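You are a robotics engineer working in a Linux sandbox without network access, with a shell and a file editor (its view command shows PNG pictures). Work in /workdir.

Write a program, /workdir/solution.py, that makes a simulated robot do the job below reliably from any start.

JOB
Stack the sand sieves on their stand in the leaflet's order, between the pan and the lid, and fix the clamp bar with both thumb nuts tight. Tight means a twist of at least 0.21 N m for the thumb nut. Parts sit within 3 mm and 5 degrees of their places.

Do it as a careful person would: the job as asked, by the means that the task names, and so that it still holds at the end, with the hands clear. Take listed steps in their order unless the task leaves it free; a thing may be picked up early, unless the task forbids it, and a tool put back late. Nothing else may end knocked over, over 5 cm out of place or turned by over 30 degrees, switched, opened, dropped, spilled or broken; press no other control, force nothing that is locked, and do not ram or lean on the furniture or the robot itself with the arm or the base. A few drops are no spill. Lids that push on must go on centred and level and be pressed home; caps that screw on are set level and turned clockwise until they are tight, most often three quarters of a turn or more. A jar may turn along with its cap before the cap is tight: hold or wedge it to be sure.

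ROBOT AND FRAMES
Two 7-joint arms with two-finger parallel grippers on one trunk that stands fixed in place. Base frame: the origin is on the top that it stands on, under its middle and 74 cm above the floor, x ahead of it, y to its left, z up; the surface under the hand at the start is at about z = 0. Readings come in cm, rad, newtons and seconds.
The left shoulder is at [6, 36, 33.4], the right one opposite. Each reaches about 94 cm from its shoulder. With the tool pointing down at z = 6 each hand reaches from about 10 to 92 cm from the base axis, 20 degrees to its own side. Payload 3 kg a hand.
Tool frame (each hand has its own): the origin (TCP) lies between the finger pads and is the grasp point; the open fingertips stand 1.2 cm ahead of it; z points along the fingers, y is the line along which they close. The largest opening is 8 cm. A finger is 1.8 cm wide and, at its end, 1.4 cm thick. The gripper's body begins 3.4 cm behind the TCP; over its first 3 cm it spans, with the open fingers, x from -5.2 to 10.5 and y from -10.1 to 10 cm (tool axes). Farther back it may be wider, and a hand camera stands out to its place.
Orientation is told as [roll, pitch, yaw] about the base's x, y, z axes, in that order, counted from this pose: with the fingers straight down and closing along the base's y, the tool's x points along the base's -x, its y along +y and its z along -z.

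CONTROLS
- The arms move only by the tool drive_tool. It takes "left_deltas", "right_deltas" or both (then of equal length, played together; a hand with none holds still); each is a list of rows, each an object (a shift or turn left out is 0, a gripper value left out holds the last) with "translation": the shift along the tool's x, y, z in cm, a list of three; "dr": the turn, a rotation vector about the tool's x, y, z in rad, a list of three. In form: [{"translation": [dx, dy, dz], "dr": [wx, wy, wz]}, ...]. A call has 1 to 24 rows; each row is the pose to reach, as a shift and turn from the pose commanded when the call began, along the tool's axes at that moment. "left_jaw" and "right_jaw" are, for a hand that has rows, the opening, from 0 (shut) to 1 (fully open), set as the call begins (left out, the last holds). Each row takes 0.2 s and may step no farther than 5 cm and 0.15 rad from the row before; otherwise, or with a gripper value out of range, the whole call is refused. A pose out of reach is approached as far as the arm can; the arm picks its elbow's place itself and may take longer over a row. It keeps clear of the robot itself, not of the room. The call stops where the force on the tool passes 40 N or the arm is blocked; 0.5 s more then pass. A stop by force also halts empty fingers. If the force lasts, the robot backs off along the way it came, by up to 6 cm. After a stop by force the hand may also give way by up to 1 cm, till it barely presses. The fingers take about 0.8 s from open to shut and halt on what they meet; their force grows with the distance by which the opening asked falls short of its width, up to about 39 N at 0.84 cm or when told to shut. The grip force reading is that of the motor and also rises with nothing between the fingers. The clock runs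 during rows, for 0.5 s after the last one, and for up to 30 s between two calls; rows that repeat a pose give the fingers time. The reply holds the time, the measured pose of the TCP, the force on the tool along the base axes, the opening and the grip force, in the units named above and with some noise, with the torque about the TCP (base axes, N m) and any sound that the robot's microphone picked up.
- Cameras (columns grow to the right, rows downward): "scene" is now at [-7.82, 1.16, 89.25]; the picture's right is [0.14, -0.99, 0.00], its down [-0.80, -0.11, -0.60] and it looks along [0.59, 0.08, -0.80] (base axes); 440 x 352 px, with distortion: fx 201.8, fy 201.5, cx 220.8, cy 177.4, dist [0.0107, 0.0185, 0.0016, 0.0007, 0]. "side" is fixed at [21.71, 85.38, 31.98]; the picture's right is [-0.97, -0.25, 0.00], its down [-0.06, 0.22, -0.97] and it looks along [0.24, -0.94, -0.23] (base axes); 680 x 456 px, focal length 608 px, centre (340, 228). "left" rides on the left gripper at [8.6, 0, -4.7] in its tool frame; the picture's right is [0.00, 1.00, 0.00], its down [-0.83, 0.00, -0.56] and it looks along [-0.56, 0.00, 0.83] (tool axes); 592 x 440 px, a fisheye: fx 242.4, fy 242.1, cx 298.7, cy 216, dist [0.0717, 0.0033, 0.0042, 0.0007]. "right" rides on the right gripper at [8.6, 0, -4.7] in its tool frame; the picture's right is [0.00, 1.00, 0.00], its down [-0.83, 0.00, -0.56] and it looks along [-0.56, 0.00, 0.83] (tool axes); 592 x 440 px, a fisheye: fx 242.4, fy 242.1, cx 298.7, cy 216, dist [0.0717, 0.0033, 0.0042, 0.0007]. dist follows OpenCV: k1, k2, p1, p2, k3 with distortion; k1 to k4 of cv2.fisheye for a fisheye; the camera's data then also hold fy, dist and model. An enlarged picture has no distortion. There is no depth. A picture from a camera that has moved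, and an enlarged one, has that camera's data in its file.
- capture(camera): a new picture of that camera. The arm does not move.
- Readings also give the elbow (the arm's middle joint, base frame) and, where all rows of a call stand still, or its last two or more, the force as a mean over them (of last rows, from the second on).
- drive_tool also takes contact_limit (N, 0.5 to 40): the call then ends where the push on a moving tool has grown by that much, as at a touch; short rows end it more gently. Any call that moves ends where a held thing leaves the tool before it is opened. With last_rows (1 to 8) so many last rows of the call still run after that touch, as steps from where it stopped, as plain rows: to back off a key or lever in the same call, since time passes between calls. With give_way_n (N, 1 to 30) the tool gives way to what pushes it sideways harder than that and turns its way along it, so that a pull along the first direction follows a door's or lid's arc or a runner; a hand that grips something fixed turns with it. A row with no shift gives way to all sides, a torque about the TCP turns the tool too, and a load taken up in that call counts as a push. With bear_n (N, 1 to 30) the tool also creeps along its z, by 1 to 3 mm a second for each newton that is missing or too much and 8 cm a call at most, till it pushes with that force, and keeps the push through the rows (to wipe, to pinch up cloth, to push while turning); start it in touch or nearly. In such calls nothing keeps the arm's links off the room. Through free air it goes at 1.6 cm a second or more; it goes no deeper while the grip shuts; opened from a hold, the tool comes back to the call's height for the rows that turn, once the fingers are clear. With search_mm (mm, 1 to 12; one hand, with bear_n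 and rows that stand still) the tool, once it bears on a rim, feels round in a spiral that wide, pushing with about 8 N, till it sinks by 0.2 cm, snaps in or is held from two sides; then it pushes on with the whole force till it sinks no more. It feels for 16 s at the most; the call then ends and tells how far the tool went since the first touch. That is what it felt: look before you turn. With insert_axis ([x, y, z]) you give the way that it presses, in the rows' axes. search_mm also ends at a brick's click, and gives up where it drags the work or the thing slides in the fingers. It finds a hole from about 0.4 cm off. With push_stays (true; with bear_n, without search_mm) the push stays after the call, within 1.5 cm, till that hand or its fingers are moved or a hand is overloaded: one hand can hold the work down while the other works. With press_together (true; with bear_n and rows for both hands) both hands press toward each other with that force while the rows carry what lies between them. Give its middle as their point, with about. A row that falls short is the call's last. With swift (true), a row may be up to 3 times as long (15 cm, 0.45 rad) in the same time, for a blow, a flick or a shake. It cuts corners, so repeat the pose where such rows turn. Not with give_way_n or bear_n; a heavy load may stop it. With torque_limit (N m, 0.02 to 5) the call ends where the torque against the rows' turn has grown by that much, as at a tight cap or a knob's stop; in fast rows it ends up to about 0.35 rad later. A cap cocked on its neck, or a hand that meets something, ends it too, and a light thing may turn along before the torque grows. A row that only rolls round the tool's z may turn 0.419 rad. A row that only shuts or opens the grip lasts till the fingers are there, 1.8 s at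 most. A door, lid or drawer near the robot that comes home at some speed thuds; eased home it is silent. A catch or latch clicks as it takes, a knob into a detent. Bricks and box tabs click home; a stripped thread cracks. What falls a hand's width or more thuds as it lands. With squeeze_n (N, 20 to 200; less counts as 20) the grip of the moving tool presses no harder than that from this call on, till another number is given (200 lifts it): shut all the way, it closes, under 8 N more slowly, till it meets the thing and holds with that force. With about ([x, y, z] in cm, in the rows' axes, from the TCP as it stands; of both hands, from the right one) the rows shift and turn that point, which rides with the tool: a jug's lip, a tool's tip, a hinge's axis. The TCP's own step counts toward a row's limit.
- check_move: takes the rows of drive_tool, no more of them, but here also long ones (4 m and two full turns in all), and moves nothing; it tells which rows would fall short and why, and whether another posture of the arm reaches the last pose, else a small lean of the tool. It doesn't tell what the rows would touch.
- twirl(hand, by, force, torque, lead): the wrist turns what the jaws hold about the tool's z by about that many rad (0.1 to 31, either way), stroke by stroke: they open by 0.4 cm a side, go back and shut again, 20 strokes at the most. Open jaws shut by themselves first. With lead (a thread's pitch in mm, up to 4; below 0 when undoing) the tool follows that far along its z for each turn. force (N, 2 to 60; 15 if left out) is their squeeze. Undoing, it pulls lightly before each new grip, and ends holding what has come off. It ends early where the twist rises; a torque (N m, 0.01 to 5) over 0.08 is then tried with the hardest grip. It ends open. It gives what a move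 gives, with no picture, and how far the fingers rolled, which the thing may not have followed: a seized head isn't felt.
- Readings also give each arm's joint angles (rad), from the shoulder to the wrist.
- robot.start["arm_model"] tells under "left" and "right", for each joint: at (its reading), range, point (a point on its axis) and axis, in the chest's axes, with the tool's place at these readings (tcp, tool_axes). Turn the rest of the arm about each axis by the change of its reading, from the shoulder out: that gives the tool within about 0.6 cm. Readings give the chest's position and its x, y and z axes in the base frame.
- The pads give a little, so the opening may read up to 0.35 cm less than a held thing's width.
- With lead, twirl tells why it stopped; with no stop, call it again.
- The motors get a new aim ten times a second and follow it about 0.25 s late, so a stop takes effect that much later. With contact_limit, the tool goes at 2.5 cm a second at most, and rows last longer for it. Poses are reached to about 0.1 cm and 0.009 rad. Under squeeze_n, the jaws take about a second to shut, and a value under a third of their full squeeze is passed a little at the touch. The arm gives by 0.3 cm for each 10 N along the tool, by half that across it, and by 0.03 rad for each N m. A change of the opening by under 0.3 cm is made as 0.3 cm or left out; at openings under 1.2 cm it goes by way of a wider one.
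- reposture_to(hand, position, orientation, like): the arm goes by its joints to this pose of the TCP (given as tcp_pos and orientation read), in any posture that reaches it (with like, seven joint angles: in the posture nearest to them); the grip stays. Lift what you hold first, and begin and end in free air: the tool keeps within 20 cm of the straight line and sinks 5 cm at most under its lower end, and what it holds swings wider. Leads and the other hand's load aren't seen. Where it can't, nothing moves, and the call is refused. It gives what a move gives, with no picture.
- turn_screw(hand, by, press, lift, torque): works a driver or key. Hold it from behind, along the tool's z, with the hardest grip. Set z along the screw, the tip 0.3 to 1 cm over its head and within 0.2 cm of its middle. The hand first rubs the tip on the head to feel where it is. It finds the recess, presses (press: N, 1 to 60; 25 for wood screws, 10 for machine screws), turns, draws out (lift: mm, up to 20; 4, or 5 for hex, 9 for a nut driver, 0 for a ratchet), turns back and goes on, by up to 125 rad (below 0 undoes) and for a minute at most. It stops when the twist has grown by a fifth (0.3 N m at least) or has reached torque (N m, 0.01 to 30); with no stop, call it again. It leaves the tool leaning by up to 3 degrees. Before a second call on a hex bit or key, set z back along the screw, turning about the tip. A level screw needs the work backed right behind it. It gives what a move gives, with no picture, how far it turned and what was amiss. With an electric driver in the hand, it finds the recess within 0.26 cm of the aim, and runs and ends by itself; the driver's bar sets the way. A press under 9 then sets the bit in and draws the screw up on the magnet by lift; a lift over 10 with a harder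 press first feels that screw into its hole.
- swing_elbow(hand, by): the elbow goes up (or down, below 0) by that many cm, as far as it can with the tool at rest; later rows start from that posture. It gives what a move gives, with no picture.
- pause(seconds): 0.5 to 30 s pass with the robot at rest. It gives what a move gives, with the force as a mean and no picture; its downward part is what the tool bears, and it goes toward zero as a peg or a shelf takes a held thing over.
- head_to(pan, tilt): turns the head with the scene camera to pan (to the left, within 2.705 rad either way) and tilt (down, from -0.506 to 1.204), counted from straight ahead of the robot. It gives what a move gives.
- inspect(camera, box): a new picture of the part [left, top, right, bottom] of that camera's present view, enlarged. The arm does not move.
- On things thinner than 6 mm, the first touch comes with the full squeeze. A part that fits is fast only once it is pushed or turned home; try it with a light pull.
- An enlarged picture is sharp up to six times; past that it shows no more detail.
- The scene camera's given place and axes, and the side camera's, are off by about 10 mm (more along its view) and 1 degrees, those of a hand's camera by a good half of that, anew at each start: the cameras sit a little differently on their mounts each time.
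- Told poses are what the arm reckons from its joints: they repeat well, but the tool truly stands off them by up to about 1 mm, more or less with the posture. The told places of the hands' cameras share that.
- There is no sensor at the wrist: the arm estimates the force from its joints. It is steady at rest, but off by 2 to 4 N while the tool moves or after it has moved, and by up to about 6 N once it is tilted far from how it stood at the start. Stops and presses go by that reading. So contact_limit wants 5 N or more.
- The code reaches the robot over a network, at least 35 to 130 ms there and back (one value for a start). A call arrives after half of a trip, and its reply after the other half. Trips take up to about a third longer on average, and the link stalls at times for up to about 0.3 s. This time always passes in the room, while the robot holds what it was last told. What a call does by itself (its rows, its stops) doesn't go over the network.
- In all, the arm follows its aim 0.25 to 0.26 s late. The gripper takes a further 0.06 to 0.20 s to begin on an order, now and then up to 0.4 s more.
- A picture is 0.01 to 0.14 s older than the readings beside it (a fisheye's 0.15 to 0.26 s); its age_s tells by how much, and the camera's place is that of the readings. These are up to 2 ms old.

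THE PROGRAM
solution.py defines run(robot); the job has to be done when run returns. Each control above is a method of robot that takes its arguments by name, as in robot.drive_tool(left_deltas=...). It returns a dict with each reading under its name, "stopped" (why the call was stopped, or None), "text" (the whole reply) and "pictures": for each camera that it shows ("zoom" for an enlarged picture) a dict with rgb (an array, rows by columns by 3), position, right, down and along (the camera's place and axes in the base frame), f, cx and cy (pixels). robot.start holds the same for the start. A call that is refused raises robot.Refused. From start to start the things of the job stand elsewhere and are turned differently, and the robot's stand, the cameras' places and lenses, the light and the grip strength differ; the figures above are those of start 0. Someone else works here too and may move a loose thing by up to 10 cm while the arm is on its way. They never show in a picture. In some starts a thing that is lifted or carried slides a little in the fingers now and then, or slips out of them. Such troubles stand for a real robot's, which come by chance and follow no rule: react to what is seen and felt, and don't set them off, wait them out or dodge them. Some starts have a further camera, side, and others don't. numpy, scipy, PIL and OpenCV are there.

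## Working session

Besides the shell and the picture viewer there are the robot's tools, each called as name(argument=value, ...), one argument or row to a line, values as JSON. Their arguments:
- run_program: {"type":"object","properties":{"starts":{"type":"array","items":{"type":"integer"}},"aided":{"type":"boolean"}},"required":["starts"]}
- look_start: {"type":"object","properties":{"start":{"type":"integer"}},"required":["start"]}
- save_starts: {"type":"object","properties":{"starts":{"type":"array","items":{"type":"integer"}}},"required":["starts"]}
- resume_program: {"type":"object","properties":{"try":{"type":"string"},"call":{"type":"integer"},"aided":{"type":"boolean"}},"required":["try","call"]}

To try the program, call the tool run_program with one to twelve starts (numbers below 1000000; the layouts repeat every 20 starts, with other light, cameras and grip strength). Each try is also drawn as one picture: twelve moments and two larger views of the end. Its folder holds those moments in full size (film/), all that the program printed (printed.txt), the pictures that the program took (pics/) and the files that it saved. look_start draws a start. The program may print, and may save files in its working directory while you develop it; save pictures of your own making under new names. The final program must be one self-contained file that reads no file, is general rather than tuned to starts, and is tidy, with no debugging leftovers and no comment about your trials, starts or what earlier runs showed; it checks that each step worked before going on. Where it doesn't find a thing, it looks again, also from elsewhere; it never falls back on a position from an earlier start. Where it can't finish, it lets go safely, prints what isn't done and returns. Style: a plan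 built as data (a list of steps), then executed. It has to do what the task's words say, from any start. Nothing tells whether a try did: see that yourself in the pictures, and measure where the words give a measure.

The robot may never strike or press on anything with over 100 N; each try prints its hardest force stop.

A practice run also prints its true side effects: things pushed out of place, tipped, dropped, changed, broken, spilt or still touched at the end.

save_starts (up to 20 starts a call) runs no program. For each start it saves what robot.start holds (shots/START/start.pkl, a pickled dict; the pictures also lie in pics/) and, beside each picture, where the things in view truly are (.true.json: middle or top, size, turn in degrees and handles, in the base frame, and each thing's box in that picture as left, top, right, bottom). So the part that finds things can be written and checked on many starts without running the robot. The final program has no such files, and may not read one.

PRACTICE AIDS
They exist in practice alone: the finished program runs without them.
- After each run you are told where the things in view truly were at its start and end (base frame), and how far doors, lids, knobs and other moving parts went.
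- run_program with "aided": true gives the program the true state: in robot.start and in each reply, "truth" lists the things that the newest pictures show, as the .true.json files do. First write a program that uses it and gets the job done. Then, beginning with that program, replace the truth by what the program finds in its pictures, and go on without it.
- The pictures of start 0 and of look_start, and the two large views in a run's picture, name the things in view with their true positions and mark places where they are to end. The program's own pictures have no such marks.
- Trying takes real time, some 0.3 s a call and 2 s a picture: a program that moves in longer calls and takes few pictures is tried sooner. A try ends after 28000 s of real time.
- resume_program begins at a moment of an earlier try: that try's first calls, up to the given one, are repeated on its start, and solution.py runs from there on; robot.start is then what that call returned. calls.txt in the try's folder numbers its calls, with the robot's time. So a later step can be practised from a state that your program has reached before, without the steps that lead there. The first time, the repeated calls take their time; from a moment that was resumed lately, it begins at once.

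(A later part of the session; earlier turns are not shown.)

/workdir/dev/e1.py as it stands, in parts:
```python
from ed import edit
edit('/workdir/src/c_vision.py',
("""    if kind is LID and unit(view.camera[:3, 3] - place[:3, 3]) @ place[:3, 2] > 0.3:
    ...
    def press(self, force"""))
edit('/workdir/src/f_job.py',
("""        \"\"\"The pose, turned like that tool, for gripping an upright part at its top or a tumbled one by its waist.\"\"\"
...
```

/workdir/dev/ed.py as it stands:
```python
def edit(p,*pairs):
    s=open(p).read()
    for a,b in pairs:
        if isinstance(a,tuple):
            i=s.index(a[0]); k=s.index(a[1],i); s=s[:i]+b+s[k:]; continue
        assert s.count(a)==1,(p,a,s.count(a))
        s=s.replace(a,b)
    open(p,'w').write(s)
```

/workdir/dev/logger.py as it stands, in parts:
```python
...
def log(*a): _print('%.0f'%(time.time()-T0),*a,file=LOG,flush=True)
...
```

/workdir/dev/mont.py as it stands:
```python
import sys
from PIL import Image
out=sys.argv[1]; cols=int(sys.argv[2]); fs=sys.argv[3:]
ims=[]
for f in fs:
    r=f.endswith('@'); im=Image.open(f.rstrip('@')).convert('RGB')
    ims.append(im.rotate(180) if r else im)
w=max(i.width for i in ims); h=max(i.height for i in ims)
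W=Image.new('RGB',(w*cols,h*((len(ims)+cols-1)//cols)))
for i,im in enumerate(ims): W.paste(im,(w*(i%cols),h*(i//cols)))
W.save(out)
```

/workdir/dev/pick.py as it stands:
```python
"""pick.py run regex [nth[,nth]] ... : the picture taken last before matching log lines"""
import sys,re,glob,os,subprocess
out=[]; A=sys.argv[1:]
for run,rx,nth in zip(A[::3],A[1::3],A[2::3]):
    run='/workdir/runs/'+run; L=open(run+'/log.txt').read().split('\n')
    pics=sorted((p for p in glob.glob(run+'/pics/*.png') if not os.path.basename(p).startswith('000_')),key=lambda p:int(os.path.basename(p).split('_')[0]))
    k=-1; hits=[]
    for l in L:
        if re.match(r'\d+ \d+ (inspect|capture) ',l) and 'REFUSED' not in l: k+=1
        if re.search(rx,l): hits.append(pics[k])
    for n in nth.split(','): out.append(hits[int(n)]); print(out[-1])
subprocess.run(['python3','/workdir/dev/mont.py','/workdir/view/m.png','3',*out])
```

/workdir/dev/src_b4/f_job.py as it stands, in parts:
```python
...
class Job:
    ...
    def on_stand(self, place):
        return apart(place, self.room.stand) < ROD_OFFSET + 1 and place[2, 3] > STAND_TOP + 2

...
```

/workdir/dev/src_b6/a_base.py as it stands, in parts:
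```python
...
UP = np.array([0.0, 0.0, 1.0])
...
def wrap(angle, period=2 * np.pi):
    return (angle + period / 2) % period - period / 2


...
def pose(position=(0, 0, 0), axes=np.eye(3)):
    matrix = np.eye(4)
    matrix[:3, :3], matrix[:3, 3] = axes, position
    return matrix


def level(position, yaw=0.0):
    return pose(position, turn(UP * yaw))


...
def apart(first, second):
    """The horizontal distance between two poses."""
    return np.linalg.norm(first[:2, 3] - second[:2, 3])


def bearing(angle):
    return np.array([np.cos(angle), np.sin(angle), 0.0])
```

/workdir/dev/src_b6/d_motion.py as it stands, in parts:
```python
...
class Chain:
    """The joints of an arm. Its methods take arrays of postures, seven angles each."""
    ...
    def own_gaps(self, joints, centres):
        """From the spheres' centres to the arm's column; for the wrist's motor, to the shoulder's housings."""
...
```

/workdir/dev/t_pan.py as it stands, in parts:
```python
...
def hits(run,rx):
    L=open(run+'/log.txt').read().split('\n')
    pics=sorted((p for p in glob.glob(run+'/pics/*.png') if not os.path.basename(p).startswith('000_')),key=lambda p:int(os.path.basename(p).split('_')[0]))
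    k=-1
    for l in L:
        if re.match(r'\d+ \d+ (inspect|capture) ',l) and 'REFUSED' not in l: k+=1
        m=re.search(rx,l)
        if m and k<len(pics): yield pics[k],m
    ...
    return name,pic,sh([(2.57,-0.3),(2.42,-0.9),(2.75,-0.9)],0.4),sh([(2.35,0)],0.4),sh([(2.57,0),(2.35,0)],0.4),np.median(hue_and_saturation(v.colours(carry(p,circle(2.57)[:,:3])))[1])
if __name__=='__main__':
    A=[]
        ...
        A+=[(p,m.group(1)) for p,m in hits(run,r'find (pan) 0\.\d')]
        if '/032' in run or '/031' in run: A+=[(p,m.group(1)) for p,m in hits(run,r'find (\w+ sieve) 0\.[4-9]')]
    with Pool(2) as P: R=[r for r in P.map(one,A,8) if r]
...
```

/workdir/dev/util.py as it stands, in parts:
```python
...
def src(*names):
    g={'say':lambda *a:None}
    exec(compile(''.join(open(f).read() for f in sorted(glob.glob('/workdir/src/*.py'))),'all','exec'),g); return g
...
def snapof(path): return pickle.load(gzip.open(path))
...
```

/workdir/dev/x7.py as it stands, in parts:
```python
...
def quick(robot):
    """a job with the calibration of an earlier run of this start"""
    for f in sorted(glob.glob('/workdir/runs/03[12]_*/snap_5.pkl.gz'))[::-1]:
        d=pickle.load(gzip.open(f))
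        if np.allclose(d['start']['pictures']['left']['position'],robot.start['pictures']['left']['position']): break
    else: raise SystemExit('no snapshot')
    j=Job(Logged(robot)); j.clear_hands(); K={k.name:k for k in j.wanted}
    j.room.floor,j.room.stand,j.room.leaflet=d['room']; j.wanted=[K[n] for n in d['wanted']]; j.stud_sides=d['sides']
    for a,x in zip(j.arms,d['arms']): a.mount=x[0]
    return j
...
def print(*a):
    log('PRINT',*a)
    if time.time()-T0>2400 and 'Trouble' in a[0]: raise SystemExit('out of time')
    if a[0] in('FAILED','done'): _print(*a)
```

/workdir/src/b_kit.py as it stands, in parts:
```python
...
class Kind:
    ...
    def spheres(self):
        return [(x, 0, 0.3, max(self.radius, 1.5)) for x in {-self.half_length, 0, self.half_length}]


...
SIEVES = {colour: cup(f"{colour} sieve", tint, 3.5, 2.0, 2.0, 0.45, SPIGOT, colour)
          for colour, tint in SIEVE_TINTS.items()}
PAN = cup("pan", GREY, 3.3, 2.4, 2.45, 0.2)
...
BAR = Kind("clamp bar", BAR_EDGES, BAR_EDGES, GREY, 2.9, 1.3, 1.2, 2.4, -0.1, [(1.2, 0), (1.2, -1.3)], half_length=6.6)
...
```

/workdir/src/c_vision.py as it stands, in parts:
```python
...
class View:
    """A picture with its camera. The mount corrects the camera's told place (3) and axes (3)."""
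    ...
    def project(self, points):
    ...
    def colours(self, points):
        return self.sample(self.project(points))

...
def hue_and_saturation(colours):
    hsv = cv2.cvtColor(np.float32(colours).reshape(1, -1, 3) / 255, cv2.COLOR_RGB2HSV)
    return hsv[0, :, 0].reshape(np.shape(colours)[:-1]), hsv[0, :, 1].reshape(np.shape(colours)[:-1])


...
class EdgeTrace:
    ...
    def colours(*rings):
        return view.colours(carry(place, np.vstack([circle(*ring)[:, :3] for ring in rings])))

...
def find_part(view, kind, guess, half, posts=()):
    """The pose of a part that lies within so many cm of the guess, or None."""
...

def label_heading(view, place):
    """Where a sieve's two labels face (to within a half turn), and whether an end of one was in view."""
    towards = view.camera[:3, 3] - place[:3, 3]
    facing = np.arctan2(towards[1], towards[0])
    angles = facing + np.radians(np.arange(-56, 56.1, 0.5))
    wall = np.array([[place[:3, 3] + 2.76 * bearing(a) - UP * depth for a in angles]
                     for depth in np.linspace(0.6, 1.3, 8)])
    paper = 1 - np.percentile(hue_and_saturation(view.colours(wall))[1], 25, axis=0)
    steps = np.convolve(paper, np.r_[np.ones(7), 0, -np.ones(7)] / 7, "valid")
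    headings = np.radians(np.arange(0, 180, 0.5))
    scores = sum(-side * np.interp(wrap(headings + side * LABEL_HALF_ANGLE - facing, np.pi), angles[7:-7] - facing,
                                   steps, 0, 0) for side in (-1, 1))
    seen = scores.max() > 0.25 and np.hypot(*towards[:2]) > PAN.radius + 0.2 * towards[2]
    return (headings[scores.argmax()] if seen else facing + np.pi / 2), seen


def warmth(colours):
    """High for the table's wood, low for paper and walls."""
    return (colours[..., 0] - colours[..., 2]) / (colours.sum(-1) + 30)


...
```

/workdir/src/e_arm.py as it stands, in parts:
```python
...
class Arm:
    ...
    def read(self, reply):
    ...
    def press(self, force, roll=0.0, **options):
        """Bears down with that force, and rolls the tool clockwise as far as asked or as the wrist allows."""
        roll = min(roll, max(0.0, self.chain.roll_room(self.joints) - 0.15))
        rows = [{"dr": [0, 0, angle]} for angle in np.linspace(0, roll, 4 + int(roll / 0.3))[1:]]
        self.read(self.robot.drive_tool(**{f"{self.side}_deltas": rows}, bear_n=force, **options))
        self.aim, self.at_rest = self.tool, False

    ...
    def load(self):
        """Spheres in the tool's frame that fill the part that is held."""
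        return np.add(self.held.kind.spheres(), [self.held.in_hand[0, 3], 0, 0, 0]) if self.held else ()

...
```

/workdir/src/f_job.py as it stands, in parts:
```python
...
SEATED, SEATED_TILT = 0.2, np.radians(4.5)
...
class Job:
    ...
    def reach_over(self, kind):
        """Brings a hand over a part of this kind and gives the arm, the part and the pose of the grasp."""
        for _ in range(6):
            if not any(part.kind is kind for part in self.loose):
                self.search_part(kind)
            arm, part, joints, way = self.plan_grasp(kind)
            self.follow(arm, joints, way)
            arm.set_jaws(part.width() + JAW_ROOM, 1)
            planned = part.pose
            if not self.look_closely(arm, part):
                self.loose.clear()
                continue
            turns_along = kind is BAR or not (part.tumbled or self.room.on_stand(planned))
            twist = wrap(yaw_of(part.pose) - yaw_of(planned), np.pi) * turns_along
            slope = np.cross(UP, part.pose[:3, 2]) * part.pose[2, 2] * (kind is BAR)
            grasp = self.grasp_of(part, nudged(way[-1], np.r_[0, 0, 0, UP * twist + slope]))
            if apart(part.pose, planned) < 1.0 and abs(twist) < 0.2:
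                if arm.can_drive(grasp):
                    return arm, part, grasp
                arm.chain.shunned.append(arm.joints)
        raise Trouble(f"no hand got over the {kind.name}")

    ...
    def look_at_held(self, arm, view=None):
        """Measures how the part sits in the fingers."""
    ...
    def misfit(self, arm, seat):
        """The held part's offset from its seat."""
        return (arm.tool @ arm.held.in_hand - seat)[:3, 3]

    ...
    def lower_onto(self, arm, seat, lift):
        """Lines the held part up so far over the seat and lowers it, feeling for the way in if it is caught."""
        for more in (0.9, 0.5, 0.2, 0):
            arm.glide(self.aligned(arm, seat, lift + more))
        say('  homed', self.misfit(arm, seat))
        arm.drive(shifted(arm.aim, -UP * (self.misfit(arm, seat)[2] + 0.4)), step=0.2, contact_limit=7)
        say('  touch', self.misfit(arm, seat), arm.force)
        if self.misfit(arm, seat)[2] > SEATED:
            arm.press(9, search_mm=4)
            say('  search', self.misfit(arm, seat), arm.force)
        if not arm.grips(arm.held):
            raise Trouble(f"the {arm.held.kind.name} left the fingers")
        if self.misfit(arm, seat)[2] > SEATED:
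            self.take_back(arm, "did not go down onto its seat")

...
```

```bash
cd /workdir; echo "--16"; grep -B9 'did not go down' runs/038_start16/log.txt | head -0; grep -E 'SAY|PRINT' runs/038_start16/log.txt | awk '$1>1150 && $1<1270' | cut -c1-120; echo "--31"; grep -B40 'no hand got over' runs/038_start31/log.txt | grep -E 'SAY|check_move|reposture' | sed -E 's/\{.*\} ->//; s/ F\[.*//' | cut -c1-330 | tail -9;  echo "--19"; grep -B20 'no hand got over' runs/038_start19/log.txt | grep -E 'SAY|check_move|reposture' | sed -E 's/\{.*\} ->//; s/ F\[.*//' | cut -c1-330 | tail -5
```

```text
--16
1155 SAY   touch [ 0.04  0.01 -0.09] [2.6 0.8 2.1]
1162 SAY   find lid 0.69
1162 SAY   after lid [ 0.    0.05 -0.04] 0.7
1173 SAY   find clamp bar 0.81
1181 SAY   find clamp bar 0.84
1216 SAY   held clamp bar 0.77
1223 SAY   homed [-0.12 -0.02  2.68]
1229 SAY   touch [-0.08  0.    0.42] [-0.1 -0.7  2.5]
1247 SAY   search [ 0.22 -0.06  0.4 ] [-4.2 -0.6  1.5]
1265 PRINT Trouble in 'lay the clamp bar over the studs': the clamp bar did not go down onto its seat
--31
617 SAY   find purple sieve 0.98
619 250 reposture_to  t338.0 p[30.03, 20.11, 10.43] o[0.002, -0.004, 1.288] q[ 1.2   0.25 -0.72  2.54 -2.77 -0.45 -1.7 ]
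623 SAY   find purple sieve 0.96
625 254 reposture_to  t341.9 p[30.08, 20.07, 10.42] o[0.002, -0.004, 1.801] q[ 1.3   0.27 -0.84  2.55 -2.67 -0.46 -1.29]
629 SAY   find purple sieve 0.98
631 258 reposture_to  t345.9 p[30.08, 20.1, 10.48] o[0.002, -0.002, 1.314] q[ 1.19  0.24 -0.7   2.54 -2.78 -0.45 -1.66]
635 SAY   find purple sieve 0.98
637 262 reposture_to  t350.0 p[30.03, 20.1, 10.47] o[0.002, -0.003, 0.834] q[ 1.26  0.26 -0.78  2.54 -2.73 -0.45 -2.19]
640 SAY   find purple sieve 0.91
--19
750 SAY   find purple sieve 0.87
753 311 reposture_to  t409.4 p[25.85, 24.25, 7.7] o[-0.002, 0.0, -1.96] q[ 1.36  0.25 -1.04  2.78 -2.39 -0.32  0.79]
756 SAY   find purple sieve 0.89
759 315 reposture_to  t413.3 p[25.87, 24.25, 7.7] o[0.0, -0.002, -1.532] q[ 1.36  0.25 -1.06  2.78 -2.37 -0.32  1.19]
762 SAY   find purple sieve 0.90
```

```bash
cd /workdir; for k in "19 not.between" "33 met.something" "33 fell.short" "21 met.something" "19 no.clear.route" "29 no.clear.route"; do set -- $k; echo "--$k"; grep -B3 -m1 "PRINT.*$2" runs/038_start$1/log.txt | head -3 | sed -E "s/'orientation.*'like'//; s/ F\[.*g[0-9.]+ / /; s/ o\[[^]]*\]//" | cut -c1-330; done
```

```text
--19 not.between
419 152 pause {'seconds': 0.5} ->  []
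421 153 inspect {'camera': 'left', 'box': [184, 240, 375, 366]} ->  
421 SAY   find blue sieve 0.00
--33 met.something
414 140 check_move {'left_deltas': ([-0.14, 0.08, 7.39], [0.0, 0.0, -0.0], 3)} ->  ['every row is in reach']
415 141 drive_tool {'left_deltas': ([-0.14, 0.08, 0.0], [0.0, 0.0, -0.0], 1)} -> t200.0 p[35.7, 15.71, 10.49] q[ 0.32 -0.02  0.29  2.85  0.03  0.31 -0.67] []
418 142 drive_tool {'left_deltas': ([0.0, -0.0, 7.39], [0.0, 0.0, 0.0], 3), 'contact_limit': 10} -> t203.3 p[35.7, 15.66, 4.76] q[ 0.39  0.21  0.14  2.81 -0.26  0.12 -0.46] ["stopped in row 3 (left hand): the force on the tool changed by as much as was asked; the commanded pose now lies on the row's line, as far along as the too
--33 fell.short
556 202 reposture_to {'hand': 'left', 'position': [39.88, 12.96, 13.26], : [-0.79, 0.08, 1.53, 2.75, 1.27, 0.06, -0.39]} -> t287.8 p[39.9, 13.0, 13.24] q[-0.76  0.07  1.49  2.75  1.3   0.07 -0.41] []
559 203 reposture_to {'hand': 'left', 'position': [28.07, 31.58, 7.7], : [-0.63, 0.23, 1.05, 2.79, 2.41, -0.3, -0.21]} -> t290.1 p[28.06, 31.6, 7.7] q[-0.64  0.23  1.06  2.8   2.4  -0.3  -0.2 ] []
560 204 drive_tool {'left_deltas': ([-1.26, 2.67, 1.4], [0.0, 0.0, 0.0], 2)} -> t291.1 p[25.57, 32.12, 6.45] q[-0.48  0.18  0.96  2.89  2.32 -0.2  -0.05] ["left hand out of reach, approached as far as the arm can: row 2 (row 2: the arm would meet the robot's body; short by 0.4 cm and 0.0 rad)"]
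--21 met.something
831 326 check_move {'right_deltas': ([-0.22, -0.06, 3.02], [0.0, 0.0, -0.0], 2)} ->  ['every row is in reach']
832 327 drive_tool {'right_deltas': ([-0.22, -0.06, 0.0], [0.0, 0.0, -0.0], 1)} -> t458.1 p[22.15, -45.05, 6.4] q[ 0.11  0.15 -0.92  2.93 -2.37 -0.17 -0.18] []
833 328 drive_tool {'right_deltas': ([0.0, -0.0, 3.02], [0.0, 0.0, 0.0], 2), 'contact_limit': 10} -> t458.8 p[22.16, -45.05, 6.4] q[ 0.1   0.15 -0.92  2.93 -2.37 -0.17 -0.18] ['stops so far: 1', "stopped in row 1 (right hand): the arm was blocked (arm near the robot's body); the commanded pose is now the measured one"]
--19 no.clear.route
1585 565 reposture_to {'hand': 'right', 'position': [33.23, -18.51, 8.44], : [-1.12, 0.34, 1.44, 2.87, -1.06, 0.41, 1.03]} REFUSED it found no way there; nothing moved
1585 565 reposture_to {'hand': 'right', 'position': [33.71, -18.06, 8.82], : [-1.12, 0.32, 1.46, 2.86, -1.03, 0.42, 1.04]} REFUSED it found no way there; nothing moved
1585 565 reposture_to {'hand': 'right', 'position': [33.94, -17.82, 9.01], : [-1.12, 0.32, 1.47, 2.85, -1.01, 0.42, 1.05]} REFUSED it found no way there; nothing moved
--29 no.clear.route
1364 511 reposture_to {'hand': 'right', 'position': [38.57, -40.37, 9.6], : [1.2, -0.38, -1.59, 2.87, -1.05, 0.44, -0.8]} REFUSED it found no way there; nothing moved
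1365 512 reposture_to {'hand': 'right', 'position': [38.84, -40.27, 9.87], : [1.18, -0.36, -1.56, 2.87, -1.03, 0.44, -0.81]} -> t747.6 p[38.83, -40.25, 9.93] q[ 1.17 -0.35 -1.55  2.88 -1.01  0.42 -0.82] []
1365 512 reposture_to {'hand': 'right', 'position': [38.57, -40.37, 9.6], : [1.2, -0.38, -1.59, 2.87, -1.05, 0.44, -0.8]} REFUSED it found no way there; nothing moved
```

```bash
cd /workdir; for d in runs/038_*; do grep SAY $d/log.txt | grep -A4 'held clamp bar' | grep -E 'held|touch|after|search' | sed -E 's/^[0-9]+ SAY +//' | tr '\n' '|' | cut -c1-250; echo; done; grep -B14 'did not go down' runs/038_start16/log.txt | head -0; awk '$1>1205 && $1<1250' runs/038_start16/log.txt | grep -v pause | sed -E "s/ q\[[^]]*\]//" | cut -c1-330; python3 dev/pick.py 038_start16 'held clamp bar' 0,1 038_start31 'find purple sieve' 3,4,5,6 >/dev/null
```

```text
held clamp bar 0.77|touch [-0.08  0.    0.42] [-0.1 -0.7  2.5]|search [ 0.22 -0.06  0.4 ] [-4.2 -0.6  1.5]|held clamp bar 0.78|touch [-0.02  0.01  0.04] [2.2 0.5 2.1]|after clamp bar [-0.04  0.04  0.09] 1.8|

held clamp bar 0.68|touch [0.01 0.06 0.01] [-1.  -0.3 -0.3]|after clamp bar [0.01 0.03 0.12] 0.7|

held clamp bar 0.72|touch [-0.04  0.01  0.1 ] [ 0.8 -0.5  1. ]|after clamp bar [-0.02  0.    0.11] 0.9|

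held clamp bar 0.71|touch [ 0.03 -0.    0.09] [-0.4  1.1  1. ]|after clamp bar [ 0.06 -0.01  0.1 ] 1.6|

held clamp bar 0.75|touch [ 0.   -0.01  0.09] [ 0.6 -0.5  0.9]|after clamp bar [ 0.02 -0.03  0.13] 0.7|

held clamp bar 0.78|touch [-0.01 -0.02  0.05] [-0.4  0.3  1.1]|after clamp bar [ 0.01 -0.03  0.14] 1.3|

held clamp bar 0.71|touch [0.01 0.01 0.1 ] [ 0.8 -2.3  0.5]|after clamp bar [ 0.02 -0.01  0.1 ] 0.7|

held clamp bar 0.78|touch [ 0.02 -0.   -0.03] [ 0.6 -0.4  2.1]|after clamp bar [ 0.06 -0.09  0.1 ] 0.5|

held clamp bar 0.70|touch [0.08 0.03 0.02] [1.2 0.8 0.8]|after clamp bar [0.05 0.07 0.02] 0.6|

held clamp bar 0.75|touch [-0.06  0.04  0.07] [0.5 1.  0.3]|after clamp bar [-0.07  0.01  0.14] 0.3|

held clamp bar 0.71|touch [0.09 0.01 0.07] [0.9 0.5 1.4]|after clamp bar [0.06 0.01 0.11] 1.0|

held clamp bar 0.65|touch [ 0.05 -0.06  0.01] [-0.9  0.8  0.9]|after clamp bar [ 0.09 -0.05  0.02] 0.8|

1208 462 inspect {'camera': 'right', 'box': [92, 102, 167, 180]} ->  
1210 463 inspect {'camera': 'right', 'box': [175, 300, 221, 340]} ->  
1213 464 drive_tool {'right_deltas': ([-0.0, -6.5, 0.0], [0.0, 0.0, 0.0], 3)} -> t682.0 p[35.61, -6.6, 24.04] o[0.0, 0.001, 1.738] F[1.3, 0.0, -0.7] T[-0.05, -0.16, -0.04] w2.38 g20.2 []
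1216 466 inspect {'camera': 'right', 'box': [153, 32, 411, 415]} ->  
1216 SAY   held clamp bar 0.77
1218 467 drive_tool {'right_deltas': ([-0.11, 0.04, 0.0], [0.0, 0.004, 0.001], 1)} -> t683.8 p[35.52, -6.47, 23.94] o[0.0, 0.001, 1.738] F[1.4, -0.2, -1.1] T[-0.14, 0.0, -0.05] w2.38 g19.6 []
1220 468 drive_tool {'right_deltas': ([0.03, -0.02, 2.26], [0.0, 0.004, 0.001], 1), 'contact_limit': 10} -> t685.4 p[35.5, -6.45, 21.73] o[-0.003, 0.011, 1.738] F[1.5, 0.7, 0.4] T[0.05, 0.14, 0.0] w2.38 g19.9 []
1221 469 drive_tool {'right_deltas': ([0.06, -0.04, 0.45], [-0.003, -0.006, 0.001], 1), 'contact_limit': 10} -> t686.1 p[35.59, -6.49, 21.31] o[-0.002, 0.007, 1.737] F[1.4, 0.8, 1.1] T[0.02, 0.22, 0.01] w2.38 g20.3 []
1222 470 drive_tool {'right_deltas': ([0.01, 0.04, 0.33], [-0.002, -0.002, -0.0], 1), 'contact_limit': 10} -> t686.9 p[35.63, -6.51, 20.98] o[0.004, -0.003, 1.738] F[1.9, 0.4, 0.9] T[0.01, 0.19, -0.03] w2.38 g19.7 []
1223 471 drive_tool {'right_deltas': ([-0.02, 0.08, 0.2], [0.004, 0.008, 0.001], 1), 'contact_limit': 10} -> t687.6 p[35.43, -6.52, 20.76] o[-0.002, 0.007, 1.738] F[2.4, -0.7, 0.5] T[0.24, 0.14, 0.02] w2.38 g20.9 []
1223 SAY   homed [-0.12 -0.02  2.68]
1229 472 drive_tool {'right_deltas': ([-0.02, 0.0, 3.08], [0.0, 0.0, 0.0], 16), 'contact_limit': 7} -> t690.9 p[35.47, -6.5, 18.5] o[-0.002, 0.007, 1.738] F[-0.1, -0.7, 2.5] T[-0.1, -0.05, -0.08] w2.38 g20.0 ["stopped in row 14 (right hand): the force on the tool changed by as much as was asked; the commanded pose now lies on th
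1229 SAY   touch [-0.08  0.    0.42] [-0.1 -0.7  2.5]
1247 473 drive_tool {'right_deltas': ([0], [0.0, 0.0, 0.0], 3), 'bear_n': 9, 'search_mm': 4} -> t696.5 p[35.77, -6.56, 18.48] o[0.007, 0.005, 1.735] F[-4.2, -0.6, 1.5] T[0.13, 0.26, -0.06] w2.38 g19.7 ['the right tool went since the first touch: [0.31, -0.05, -0.01]', 'stopped in row 3 (right hand): it sank and bears again, or i
1247 SAY   search [ 0.22 -0.06  0.4 ] [-4.2 -0.6  1.5]
1249 474 drive_tool {'right_deltas': ([-0.14, 0.27, -5.52], [0.007, -0.001, -0.001], 2)} -> t697.4 p[35.67, -6.38, 24.06] o[-0.005, 0.002, 1.733] F[2.8, 0.1, -1.1] T[0.05, 0.19, -0.01] w2.38 g20.3 []
```

View /workdir/view/m.png

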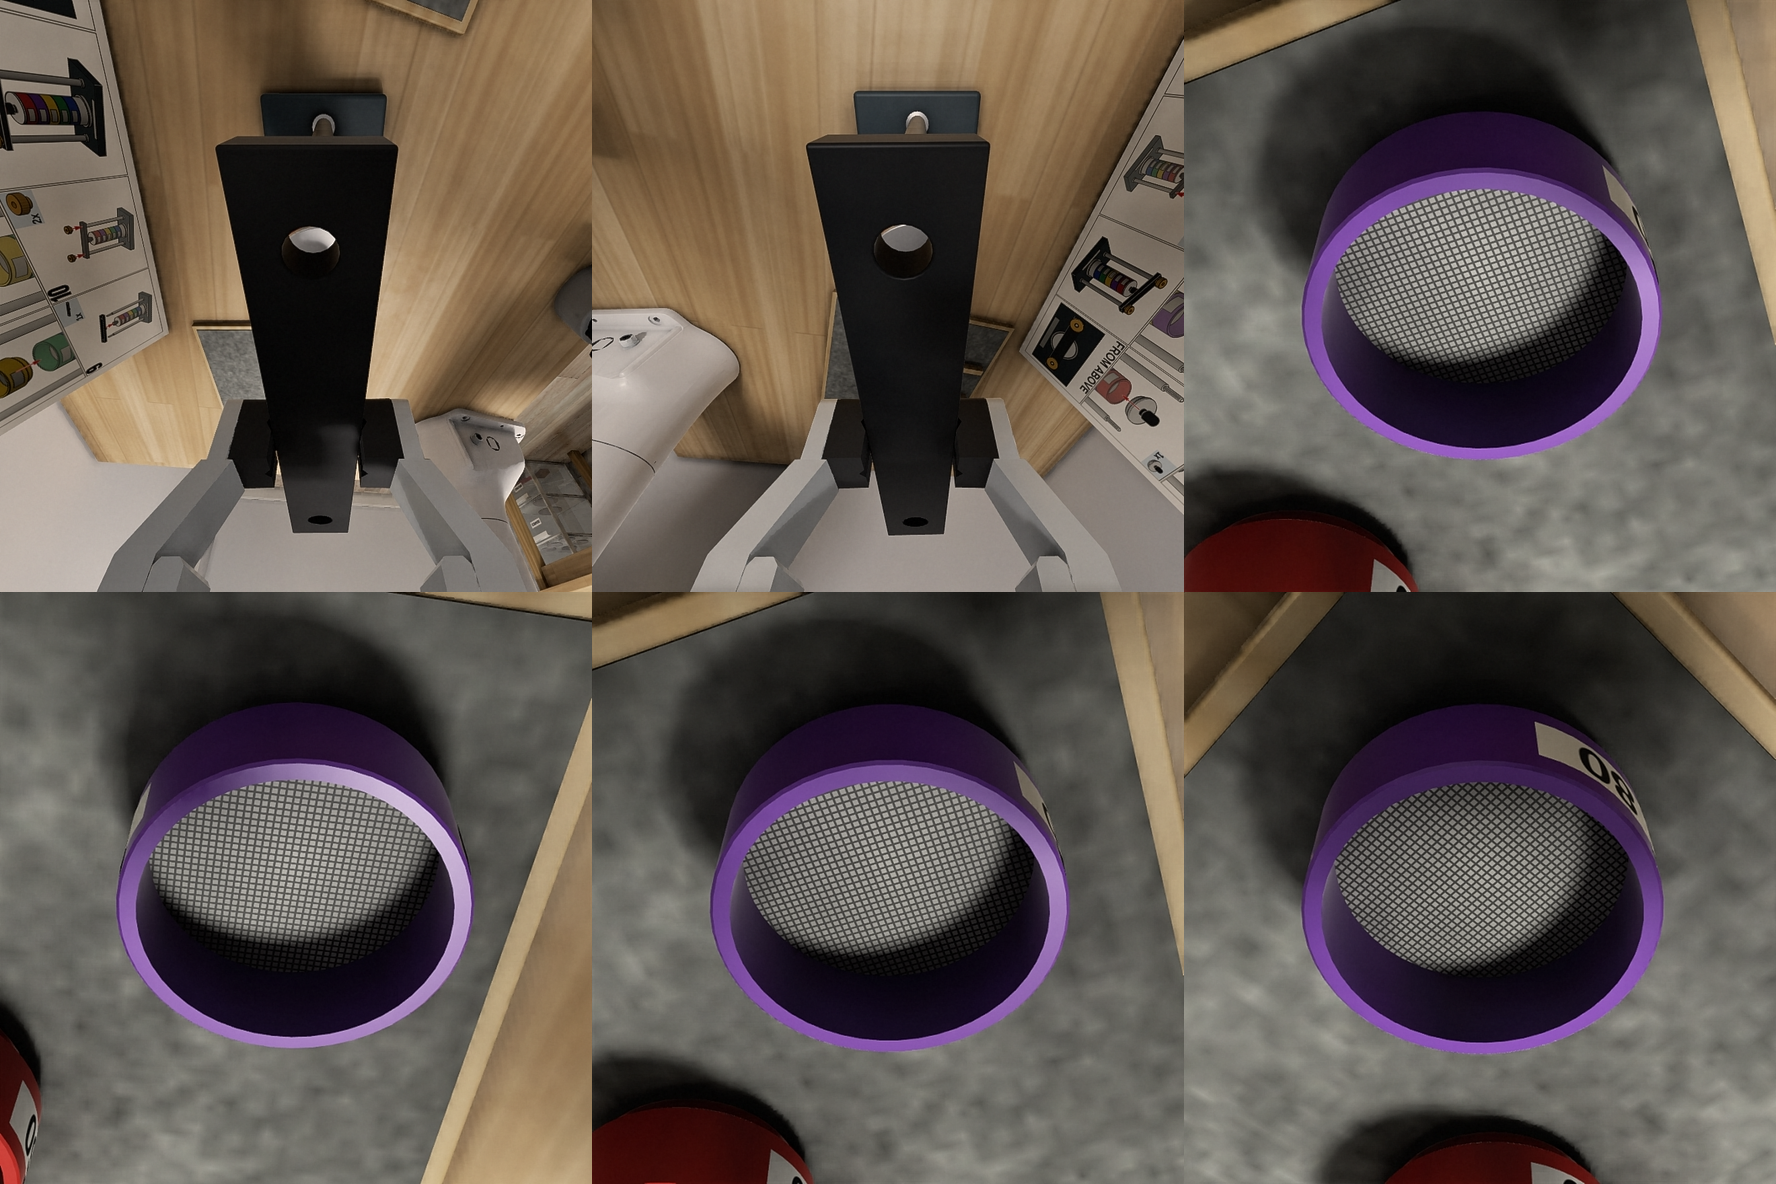

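```bash
cd /workdir/dev; cat > t_c2.py <<'E'
from t_pan import *
for run,xy in(('038_start31',(30.1,20.1)),('038_start19',(25.8,24.2))):
  d=snapof(f'/workdir/runs/{run}/snap_8.pkl.gz'); m=d['arms'][0][0]
  for pic,_ in list(hits('/workdir/runs/'+run,'find purple sieve 0.[4-9]'))[:9]:
    v=View(load(pic),m); p=find_part(v,SIEVES['purple'],level([*xy,3.5]),1.5)
    if p is None: continue
    towards=v.camera[:3,3]-p[:3,3]; facing=np.arctan2(towards[1],towards[0]); angles=facing+np.radians(np.arange(-68,68.1,4))
    wall=np.array([[p[:3,3]+2.76*bearing(a)-UP*dd for a in angles] for dd in np.linspace(0.6,1.3,8)])
    paper=1-np.percentile(hue_and_saturation(v.colours(wall))[1],25,axis=0)
    h,seen=label_heading(v,p); print('%.0f %.0f'%(np.degrees(facing),np.degrees(wrap(h,np.pi))),seen,'%.1f'%p[2,3],''.join(str(int(x*9.99)) for x in paper))
E
python3 t_c2.py
```

```text
102 12 False 3.7 99998877666655555555555556666779999
-107 -17 False 3.6 88788776543332222222232333344456678
-78 12 False 3.6 99877666544333333333333333345569889
-106 -16 False 3.6 88788786544333222222233333344456678
-76 14 False 3.6 99877665544333333322233333345568889
-104 -14 False 3.6 88888766543332222222222233334456678
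-131 5 True 3.6 88878777777772222222222333344456788
102 12 False 3.8 99988877666665555555555556666779999
75 5 True 3.6 99888885555444444333344444444555689
57 -33 False 3.8 44567777777777777777766777777777776
58 -32 False 3.8 45466777777777777777766677777777776
81 -9 False 3.6 77766665554444444444444444445556677
105 15 False 3.6 77766655444333333333333333446666666
72 -18 False 3.6 67667655544433333333344444444555676
96 6 False 3.6 77766554433333333333333344444566666
64 -26 False 3.6 67666665554444333333344444444555676
88 -2 False 3.6 77766544333333333333333334444555666
58 -32 False 3.9 44576777777777777777766677777776776
```

```bash
cd /workdir/dev; cat > t_lab2.py <<'E'
from t_pan import *
import inspect as I
S=''.join(open('/workdir/src/c_vision.py').read().split('def label_heading')[1].split('def warmth')[0])
def variant(line):
    s='def label_heading'+S.replace("paper = 1 - np.percentile(hue_and_saturation(view.colours(wall))[1], 25, axis=0)",line).replace("return (headings[scores.argmax()] if seen else facing + np.pi / 2), seen","return headings[scores.argmax()],scores.max(),facing,np.hypot(*towards[:2]) > PAN.radius + 0.2 * towards[2]")
    h=dict(g); exec(s,h); return h['label_heading']
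V=[variant(l) for l in("paper = 1 - np.percentile(hue_and_saturation(view.colours(wall))[1], 25, axis=0)","paper=np.log(10+np.percentile(view.colours(wall).min(2),75,axis=0))")]
def tru(s):
    T={}
    for f in glob.glob(f'/workdir/shots/{s%20}/pics/*.true.json'):
        for t in json.load(open(f))['things']: T[t['name']]=t
    return T
def two(a):
    pic,name,t,m=a; K=SIEVES[name.split()[0]]; v=View(load(pic),m); gs=level([*t['centre'][:2],3.5])
    if np.abs(v.project(gs[:3,3])/v.size-0.5).max()>0.25: return None
    p=find_part(v,K,gs,0.6)
    if p is None or apart(p,gs)>0.5 or abs(p[2,3]-3.5)>0.6: return None
    th=np.radians(t['yaw'])+np.pi/2; out=[]
    for f in V:
        h,s,facing,ok=f(v,p); out+=[np.degrees(abs(wrap(h-th,np.pi))),s]
    return (name,pic,np.degrees(abs(wrap(th-facing,np.pi)))-27,*out) if ok else None
if __name__=='__main__':
    A=[]
    for run in sorted(glob.glob('/workdir/runs/03[128]_*')):
        s=int(run.split('start')[1]); T=tru(s); f=run+'/snap_5.pkl.gz'
        if not os.path.exists(f) or s%20 in(5,9,13,16): continue
        m=snapof(f)['arms'][0][0]
        A+=[(p,x.group(1),T[x.group(1)],m) for p,x in hits(run,r'find (\w+ sieve) 0\.[4-9]')]
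    with Pool(2) as P: R=[r for r in P.map(two,A,8) if r]
    pickle.dump(R,open('lab2.pkl','wb')); a=np.array([r[2:] for r in R]); print(len(a))
    for k,ths in((1,(0.25,)),(3,(0.25,0.3,0.4,0.5,0.6))):
        for th in ths:
            seen=a[:,k+1]>th; print(k,th,'wrong',(seen&(a[:,k]>8)).sum(),'unseen by end angle',[ '%d/%d'%((~seen&(a[:,0]>lo)&(a[:,0]<=hi)).sum(),((a[:,0]>lo)&(a[:,0]<=hi)).sum()) for lo,hi in((-30,20),(20,35),(35,42),(42,50),(50,70))])
    print([(r[0][:3],r[1][14:],int(r[2]),int(r[5]),'%.2f'%r[6]) for r in R if r[6]>0.4 and r[5]>8][:14])
E
OMP_NUM_THREADS=1 python3 t_lab2.py
```

```text
271
1 0.25 wrong 0 unseen by end angle ['2/45', '0/101', '2/74', '10/28', '23/23']
3 0.25 wrong 8 unseen by end angle ['0/45', '0/101', '0/74', '0/28', '12/23']
3 0.3 wrong 8 unseen by end angle ['0/45', '0/101', '0/74', '0/28', '12/23']
3 0.4 wrong 8 unseen by end angle ['0/45', '0/101', '0/74', '0/28', '14/23']
3 0.5 wrong 8 unseen by end angle ['0/45', '0/101', '0/74', '0/28', '14/23']
3 0.6 wrong 8 unseen by end angle ['0/45', '0/101', '0/74', '0/28', '15/23']
[('gre', '032_start14/pics/201_zoom.png', 34, 15, '1.40'), ('yel', '032_start6/pics/148_zoom.png', 1, 42, '1.34'), ('gre', '032_start8/pics/205_zoom.png', 4, 15, '1.62'), ('yel', '038_start18/pics/150_zoom.png', 22, 15, '1.36'), ('yel', '038_start18/pics/237_zoom.png', 31, 15, '1.21'), ('gre', '038_start19/pics/256_zoom.png', 25, 15, '1.55'), ('gre', '038_start23/pics/197_zoom.png', 36, 42, '1.27'), ('gre', '038_start23/pics/202_zoom.png', 34, 15, '1.40')]
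```

```bash
cd /workdir/dev; sed -i 's|"paper=np.log(10+np.percentile(view.colours(wall).min(2),75,axis=0))"|"paper=np.log(10+cv2.morphologyEx(view.colours(wall).min(2).max(0),cv2.MORPH_CLOSE,np.ones(21)).ravel())"|' t_lab2.py; OMP_NUM_THREADS=1 python3 t_lab2.py
```

```text
271
1 0.25 wrong 0 unseen by end angle ['2/45', '0/101', '2/74', '10/28', '23/23']
3 0.25 wrong 0 unseen by end angle ['0/45', '0/101', '0/74', '0/28', '12/23']
3 0.3 wrong 0 unseen by end angle ['0/45', '0/101', '0/74', '0/28', '12/23']
3 0.4 wrong 0 unseen by end angle ['0/45', '0/101', '0/74', '0/28', '14/23']
3 0.5 wrong 0 unseen by end angle ['0/45', '0/101', '0/74', '0/28', '14/23']
3 0.6 wrong 0 unseen by end angle ['0/45', '0/101', '0/74', '0/28', '15/23']
[]
```

```bash
cd /workdir; awk '$1>1250 && $1<1266' runs/038_start16/log.txt | grep drive_tool | sed -E "s/ q\[[^]]*\]//" | cut -c1-220; grep -E "'right_jaw': 0.0" runs/038_start16/log.txt | awk '$1>1180 && $1<1330' | sed -E "s/ q\[[^]]*\]//" | cut -c1-200; for d in runs/038_*; do grep -E 'SAY   twirl' $d/log.txt | awk '{printf "%s/%s/%s ",substr($4,1,1),$5,$6}'; echo; done; grep twirl runs/038_start16/log.txt | grep -v SAY | tail -3 | sed -E 's/.* g[0-9.]+ //' | cut -c1-400
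```

```text
1260 478 drive_tool {'right_deltas': ([-0.03, 0.0, 6.41], [0.0, 0.0, 0.0], 3), 'contact_limit': 10} -> t705.5 p[45.97, -33.7, 4.1] o[-0.003, 0.005, 1.477] F[1.7, 0.1, 0.1] T[0.09, -0.05, -0.29] w2.34 g19.7 []
1262 479 drive_tool {'right_deltas': ([-0.01, 0.0, 1.4], [0.0, 0.0, 0.0], 4), 'contact_limit': 7} -> t706.6 p[45.96, -33.7, 3.61] o[-0.003, 0.005, 1.477] F[1.7, -0.1, 1.1] T[0.21, 0.06, -0.21] w2.34 g20.6 ["stopped in ro
1264 480 drive_tool {'right_deltas': ([0, 0, 0], [0], 4), 'right_jaw': 0.45} -> t708.2 p[45.96, -33.7, 3.61] o[-0.003, 0.005, 1.477] F[1.8, 0.0, 0.8] T[0.19, 0.05, -0.2] w3.65 g0.1 []
1265 481 drive_tool {'right_deltas': ([0.07, -0.05, -6.89], [-0.003, -0.0, 0.003], 3)} -> t709.5 p[46.0, -33.8, 10.52] o[0.004, 0.005, 1.468] F[1.3, 0.7, -0.6] T[-0.08, -0.04, -0.17] w3.65 g0.0 []
1184 449 drive_tool {'right_deltas': ([0, 0, 0], [0], 5), 'right_jaw': 0.0} -> t668.0 p[46.0, -33.75, 3.08] o[0.006, 0.007, 1.478] F[1.4, 0.9, 0.9] T[-0.07, 0.2, -0.1] w2.38 g20.4 []
1309 507 drive_tool {'right_deltas': ([0, 0, 0], [0], 5), 'right_jaw': 0.0} -> t740.8 p[46.05, -33.75, 3.07] o[0.014, 0.01, -1.658] F[2.3, 1.5, 0.7] T[-0.19, 0.07, -0.03] w2.38 g20.0 []
F/0.80/0.35 F/0.45/0.35 T/0.11/0.35 F/0.78/0.35 F/0.47/0.35 T/0.11/0.35 F/0.09/0.35 T/0.08/0.28 
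F/0.77/0.35 F/0.44/0.35 T/0.14/0.35 F/0.79/0.35 F/0.46/0.35 T/0.16/0.35 T/0.06/0.35 
F/0.81/0.35 F/0.49/0.35 T/0.17/0.35 F/0.79/0.35 F/0.44/0.35 T/0.12/0.35 T/0.07/0.35 
F/0.77/0.35 F/0.42/0.35 T/0.09/0.35 F/0.81/0.35 F/0.47/0.35 T/0.13/0.35 T/0.04/0.35 
F/0.75/0.35 F/0.43/0.35 T/0.09/0.35 F/0.77/0.35 F/0.44/0.35 T/0.10/0.35 T/0.07/0.35 
F/0.80/0.35 F/0.44/0.35 T/0.08/0.35 F/0.78/0.35 F/0.45/0.35 T/0.16/0.35 T/0.05/0.35 
F/0.75/0.35 F/0.39/0.35 T/0.09/0.35 F/0.74/0.35 F/0.42/0.35 T/0.10/0.35 T/0.05/0.35 
F/0.76/0.35 F/0.39/0.35 T/0.06/0.35 F/0.76/0.35 F/0.39/0.35 T/0.13/0.35 T/0.08/0.35 
F/0.77/0.35 F/0.44/0.35 T/0.10/0.35 F/0.76/0.35 F/0.40/0.35 T/0.08/0.35 T/0.07/0.35 
F/0.78/0.35 F/0.40/0.35 T/0.09/0.35 F/0.75/0.35 F/0.41/0.35 T/0.07/0.35 T/0.04/0.35 
F/0.73/0.35 F/0.45/0.35 T/0.11/0.35 F/0.78/0.35 F/0.45/0.35 T/0.17/0.35 F/0.05/0.35 T/0.05/0.28 
F/0.74/0.35 F/0.37/0.35 T/0.06/0.35 F/0.75/0.35 F/0.42/0.35 F/0.08/0.35 T/0.03/0.28 F/0.00/0.35 F/0.04/0.28 T/0.04/0.24 
['fingers rolled: 1.745', 'strokes: 3', 'stopped: the twist at the wrist rose to the torque asked for']
['fingers rolled: 8.762', 'strokes: 7']
['fingers rolled: 0.663', 'strokes: 2', 'stopped: the twist at the wrist rose to the torque asked for']
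```

```bash
cd /workdir/dev; python3 - <<'E'
from ed import edit
edit('/workdir/src/c_vision.py',
("""    paper = 1 - np.percentile(hue_and_saturation(view.colours(wall))[1], 25, axis=0)
""","""    white = view.colours(wall).min(2).max(0)
    paper = np.log(10 + cv2.morphologyEx(white, cv2.MORPH_CLOSE, np.ones(21)).ravel())      # without the print
"""),
("scores.max() > 0.25 and np.hypot","scores.max() > 0.4 and np.hypot"))
edit('/workdir/src/f_job.py',
("""        for _ in range(6):
            if not any(part.kind is kind for part in self.loose):""","""        for attempt in range(6):
            if not any(part.kind is kind for part in self.loose):"""),
("""            turns_along = kind is BAR or not (part.tumbled or self.room.on_stand(planned))
""","""            turns_along = kind is BAR or attempt < 3 and not (part.tumbled or self.room.on_stand(planned))
"""),
("""        if self.misfit(arm, seat)[2] > SEATED:
            arm.press(9, search_mm=4)
""","""        if self.misfit(arm, seat)[2] > SEATED:
            self.look_at_held(arm)
        if self.misfit(arm, seat)[2] > SEATED:
            arm.press(9, search_mm=4)
"""))
E
cat t_body5.py | cut -c1-220; head -30 t_body.py | cut -c1-240
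```

```text
from util import *
g=src(); globals().update({k:v for k,v in g.items() if not k.startswith('__')})
st=pickle.load(open('/workdir/shots/0/start.pkl','rb'))
ch={s:Chain(st['arm_model'][s],pose(st['chest position'],np.array(st['chest axes']).T)) for s in('left','right')}
ok,bad,ref=pickle.load(open('/workdir/dev/body.pkl','rb'))
c=ch['left']
seen=set(); B=[]
for x in bad:
    k=tuple(np.round(x[1]*5))
    if k not in seen and x[1][1]>-0.6: seen.add(k); B.append(x[1])
B=np.array(B); O=np.array([x[1] for x in ok if x[1][3]>2.6])
def d(Q,a,b,back=0):
    L=c.links(Q); fore=unit(c.axes[4]*(c.axes[4]@(c.elbow-c.wrist)))
    p=L[4][:,:3,:3]@(c.wrist+a*c.axes[5]+back*fore)+L[4][:,:3,3]; s=L[0][:,:3,:3]@(c.shoulder+b*c.axes[1])+L[0][:,:3,3]
    return np.linalg.norm(p-s,axis=1)
print(B)
for a in(-7.5,7.5):
  for b in(-7.5,7.5): print(a,b,d(B,a,b).round(1),np.percentile(d(O,a,b),[0,0.05,0.2,1]).round(1))
for name,sel in(('q3<0',B[:,2]<0),('q3>0',B[:,2]>0)):
  res=[]
  for a in np.arange(-12,12.1,2):
    for b in np.arange(-14,14.1,2):
      for back in(-3,0,3,6):
        x=d(B[sel],a,b,back); o=d(O,a,b,back); res.append((np.sum(o<x.max()),a,b,back,x.min(),x.max(),o.min()))
  print(name); print(np.array(sorted(res)[:5]))
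from util import *
import re
g=src(); globals().update(g)
st=pickle.load(open('/workdir/shots/1/start.pkl','rb'))
chest=pose(st['chest position'],np.array(st['chest axes']).T)
ch={s:Chain(st['arm_model'][s],chest) for s in('left','right')}
rows=[]
for f in sorted(glob.glob('/workdir/runs/*/log.txt')):
    for l in open(f):
        m=re.search(r" q\[([^\]]*)\]",l)
        if not m: continue
        side='left' if 'left' in l.split('->')[0] else 'right'
        q=np.array(m.group(1).split(),float); c=ch[side]
        if q[3]<2.7: continue
        L=c.links(q)
        C,R=c.spheres(q)
        inv=np.linalg.inv(L[0])
        P=carry(inv,C)-c.shoulder   # in link1 frame at rest
        ax=c.axes[1]; t=P@ax
        d=np.linalg.norm(P-np.clip(t,-7,7)[:,None]*ax,axis=1)-R-6
        d[:6]=99
        k=d.argmin()
        rows.append((d[k],k,t[k],np.round(d[[6,7,8,9,10]],1),'near the robot' in l,f[14:-8],side,q))
rows.sort(key=lambda r:r[0])
seen=set()
for r in rows:
    key=(r[5],r[1],round(r[0]*2),r[4])
    if (r[0]<6 or r[4]) and key not in seen: seen.add(key); print('%.1f %d %.1f'%r[:3],*r[3:])
```

```bash
cd /workdir/dev; cat > t_body6.py <<'E'
from util import *
import re
g=src(); globals().update({k:v for k,v in g.items() if not k.startswith('__')})
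st=pickle.load(open('/workdir/shots/0/start.pkl','rb'))
c=Chain(st['arm_model']['left'],pose(st['chest position'],np.array(st['chest axes']).T))
ok=[];bad=[]
for f in sorted(glob.glob('/workdir/runs/03*/log.txt')):
    L=open(f).read().split('\n'); last={}
    for i,l in enumerate(L):
        side='left' if 'left' in l.split('->')[0] else 'right'
        m=re.search(r" q\[([^\]]*)\]",l)
        if m:
            q=np.array(m.group(1).split(),float); last[side]=q
            (bad if "robot's body" in l else ok).append((f[14:-8],side,q,'blk' if 'blocked' in l else 'meet'))
        elif 'REFUSED' in l and 'no way' in l and side in last:
            q=np.array(json.loads(re.search(r"'like': (\[[^\]]*\])",l).group(1)))
            if np.abs(q-last[side]).max()<0.08: bad.append((f[14:-8],side,q,'ref'))
pickle.dump((ok,bad),open('body2.pkl','wb'))
def gap(q):
    C,R=c.spheres(q); G=c.own_gaps(q,C)-R; return G.min(-1),G.argmin(-1)
seen=set()
for r,s,q,w in bad:
    k=tuple(np.round(q*4))
    if k in seen: continue
    seen.add(k); print(r,s[0],w,q,'%.1f %d'%gap(q))
O=np.array([x[2] for x in ok]); G=gap(O)[0]; print(len(O),np.percentile(G,[0,.1,.3,1,3,10]))
E
python3 t_body6.py
```

```text
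031_start1 r blk [ 0.31  0.21 -1.08  2.85 -2.33 -0.27 -0.16] 1.6 8
031_start1 r blk [ 0.11  0.15 -0.92  2.93 -2.35 -0.17 -0.19] -0.2 8
032_start13 r blk [-0.84 -0.48  1.16  2.83 -1.49 -0.05  0.12] 0.4 8
032_start8 l meet [-0.39  0.18  1.04  2.92  2.26 -0.2  -1.46] 1.5 16
035_start10 l blk [ 1.44  0.01 -1.13  2.88 -2.1  -0.23 -1.48] -0.4 8
035_start10 l blk [ 1.42  0.   -1.11  2.88 -2.04 -0.17 -1.51] -0.6 8
035_start10 l blk [ 1.42  0.   -1.11  2.87 -2.04 -0.18 -1.51] -0.3 8
035_start10 r blk [-0.59  0.1   1.16  2.97 -0.55  0.16 -2.38] -0.7 8
035_start10 r ref [ 1.88 -0.45 -1.39  2.91 -1.05  0.58 -2.69] -0.9 8
035_start11 r meet [-1.22 -0.13  1.49  2.85 -2.15 -0.24  1.76] 0.7 8
035_start15 r blk [ 1.2   0.03 -1.02  2.86 -2.06 -0.18 -1.44] 0.4 8
036_start13 r blk [-0.88 -0.54  1.22  2.83 -1.47 -0.11  0.03] 0.1 8
036_start13 r blk [ 0.58  0.11 -0.86  2.96 -2.49 -0.13 -0.23] -0.2 8
036_start15 r ref [-0.16 -0.2   0.95  2.94 -0.73  0.65 -0.5 ] -0.4 8
036_start4 r ref [ 0.59 -0.19 -0.76  2.94 -1.64  0.01  0.07] -0.7 8
036_start4 r ref [ 0.9  -0.13 -1.02  2.93 -2.12 -0.12  0.15] -1.5 8
036_start5 l ref [-0.69  0.33  1.44  2.9  -2.49  0.01 -1.62] 1.5 8
036_start5 l ref [ 2.43 -0.34 -1.62  2.91 -2.5   0.02 -1.61] 1.0 8
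036_start5 l ref [ 2.45 -0.4  -1.62  2.92 -2.53  0.07 -1.59] 0.9 8
036_start5 l ref [ 2.45 -0.38 -1.65  2.9  -2.51  0.04 -1.63] 1.4 8
036_start5 l ref [-0.66  0.5   1.33  2.88 -2.53  0.12 -1.84] 2.8 8
036_start5 l ref [-0.59  0.56  1.28  2.9  -2.49  0.19 -1.87] 2.3 8
036_start5 l ref [ 2.5  -0.31 -1.56  2.85 -2.76 -0.07 -1.15] 4.2 8
036_start5 l ref [ 2.52 -0.5  -1.86  2.89 -2.45  0.14 -1.89] 2.3 8
036_start5 l ref [-0.64  0.27  1.34  2.87 -2.52 -0.07 -1.26] 3.0 8
036_start5 l ref [-0.91  0.18  1.65  2.86 -2.73 -0.2  -1.37] 3.6 8
037_start10 r ref [-1.28  0.22  1.65  2.84 -1.13  0.35 -2.05] 0.4 8
037_start10 r ref [-1.22  0.28  1.55  2.83 -1.16  0.41 -2.08] 0.3 8
037_start6 r ref [-1.25  0.29  1.34  2.86 -0.98  0.38 -3.13] 0.1 8
038_start19 r ref [-1.12  0.34  1.44  2.87 -1.06  0.41  1.03] -0.5 8
038_start29 r ref [ 1.2  -0.38 -1.59  2.87 -1.05  0.44 -0.8 ] -0.4 8
038_start33 l meet [-0.48  0.18  0.96  2.89  2.32 -0.2  -0.05] 1.9 15
19167 [-1.01 -0.52 -0.04  0.87  2.36  6.54]
```

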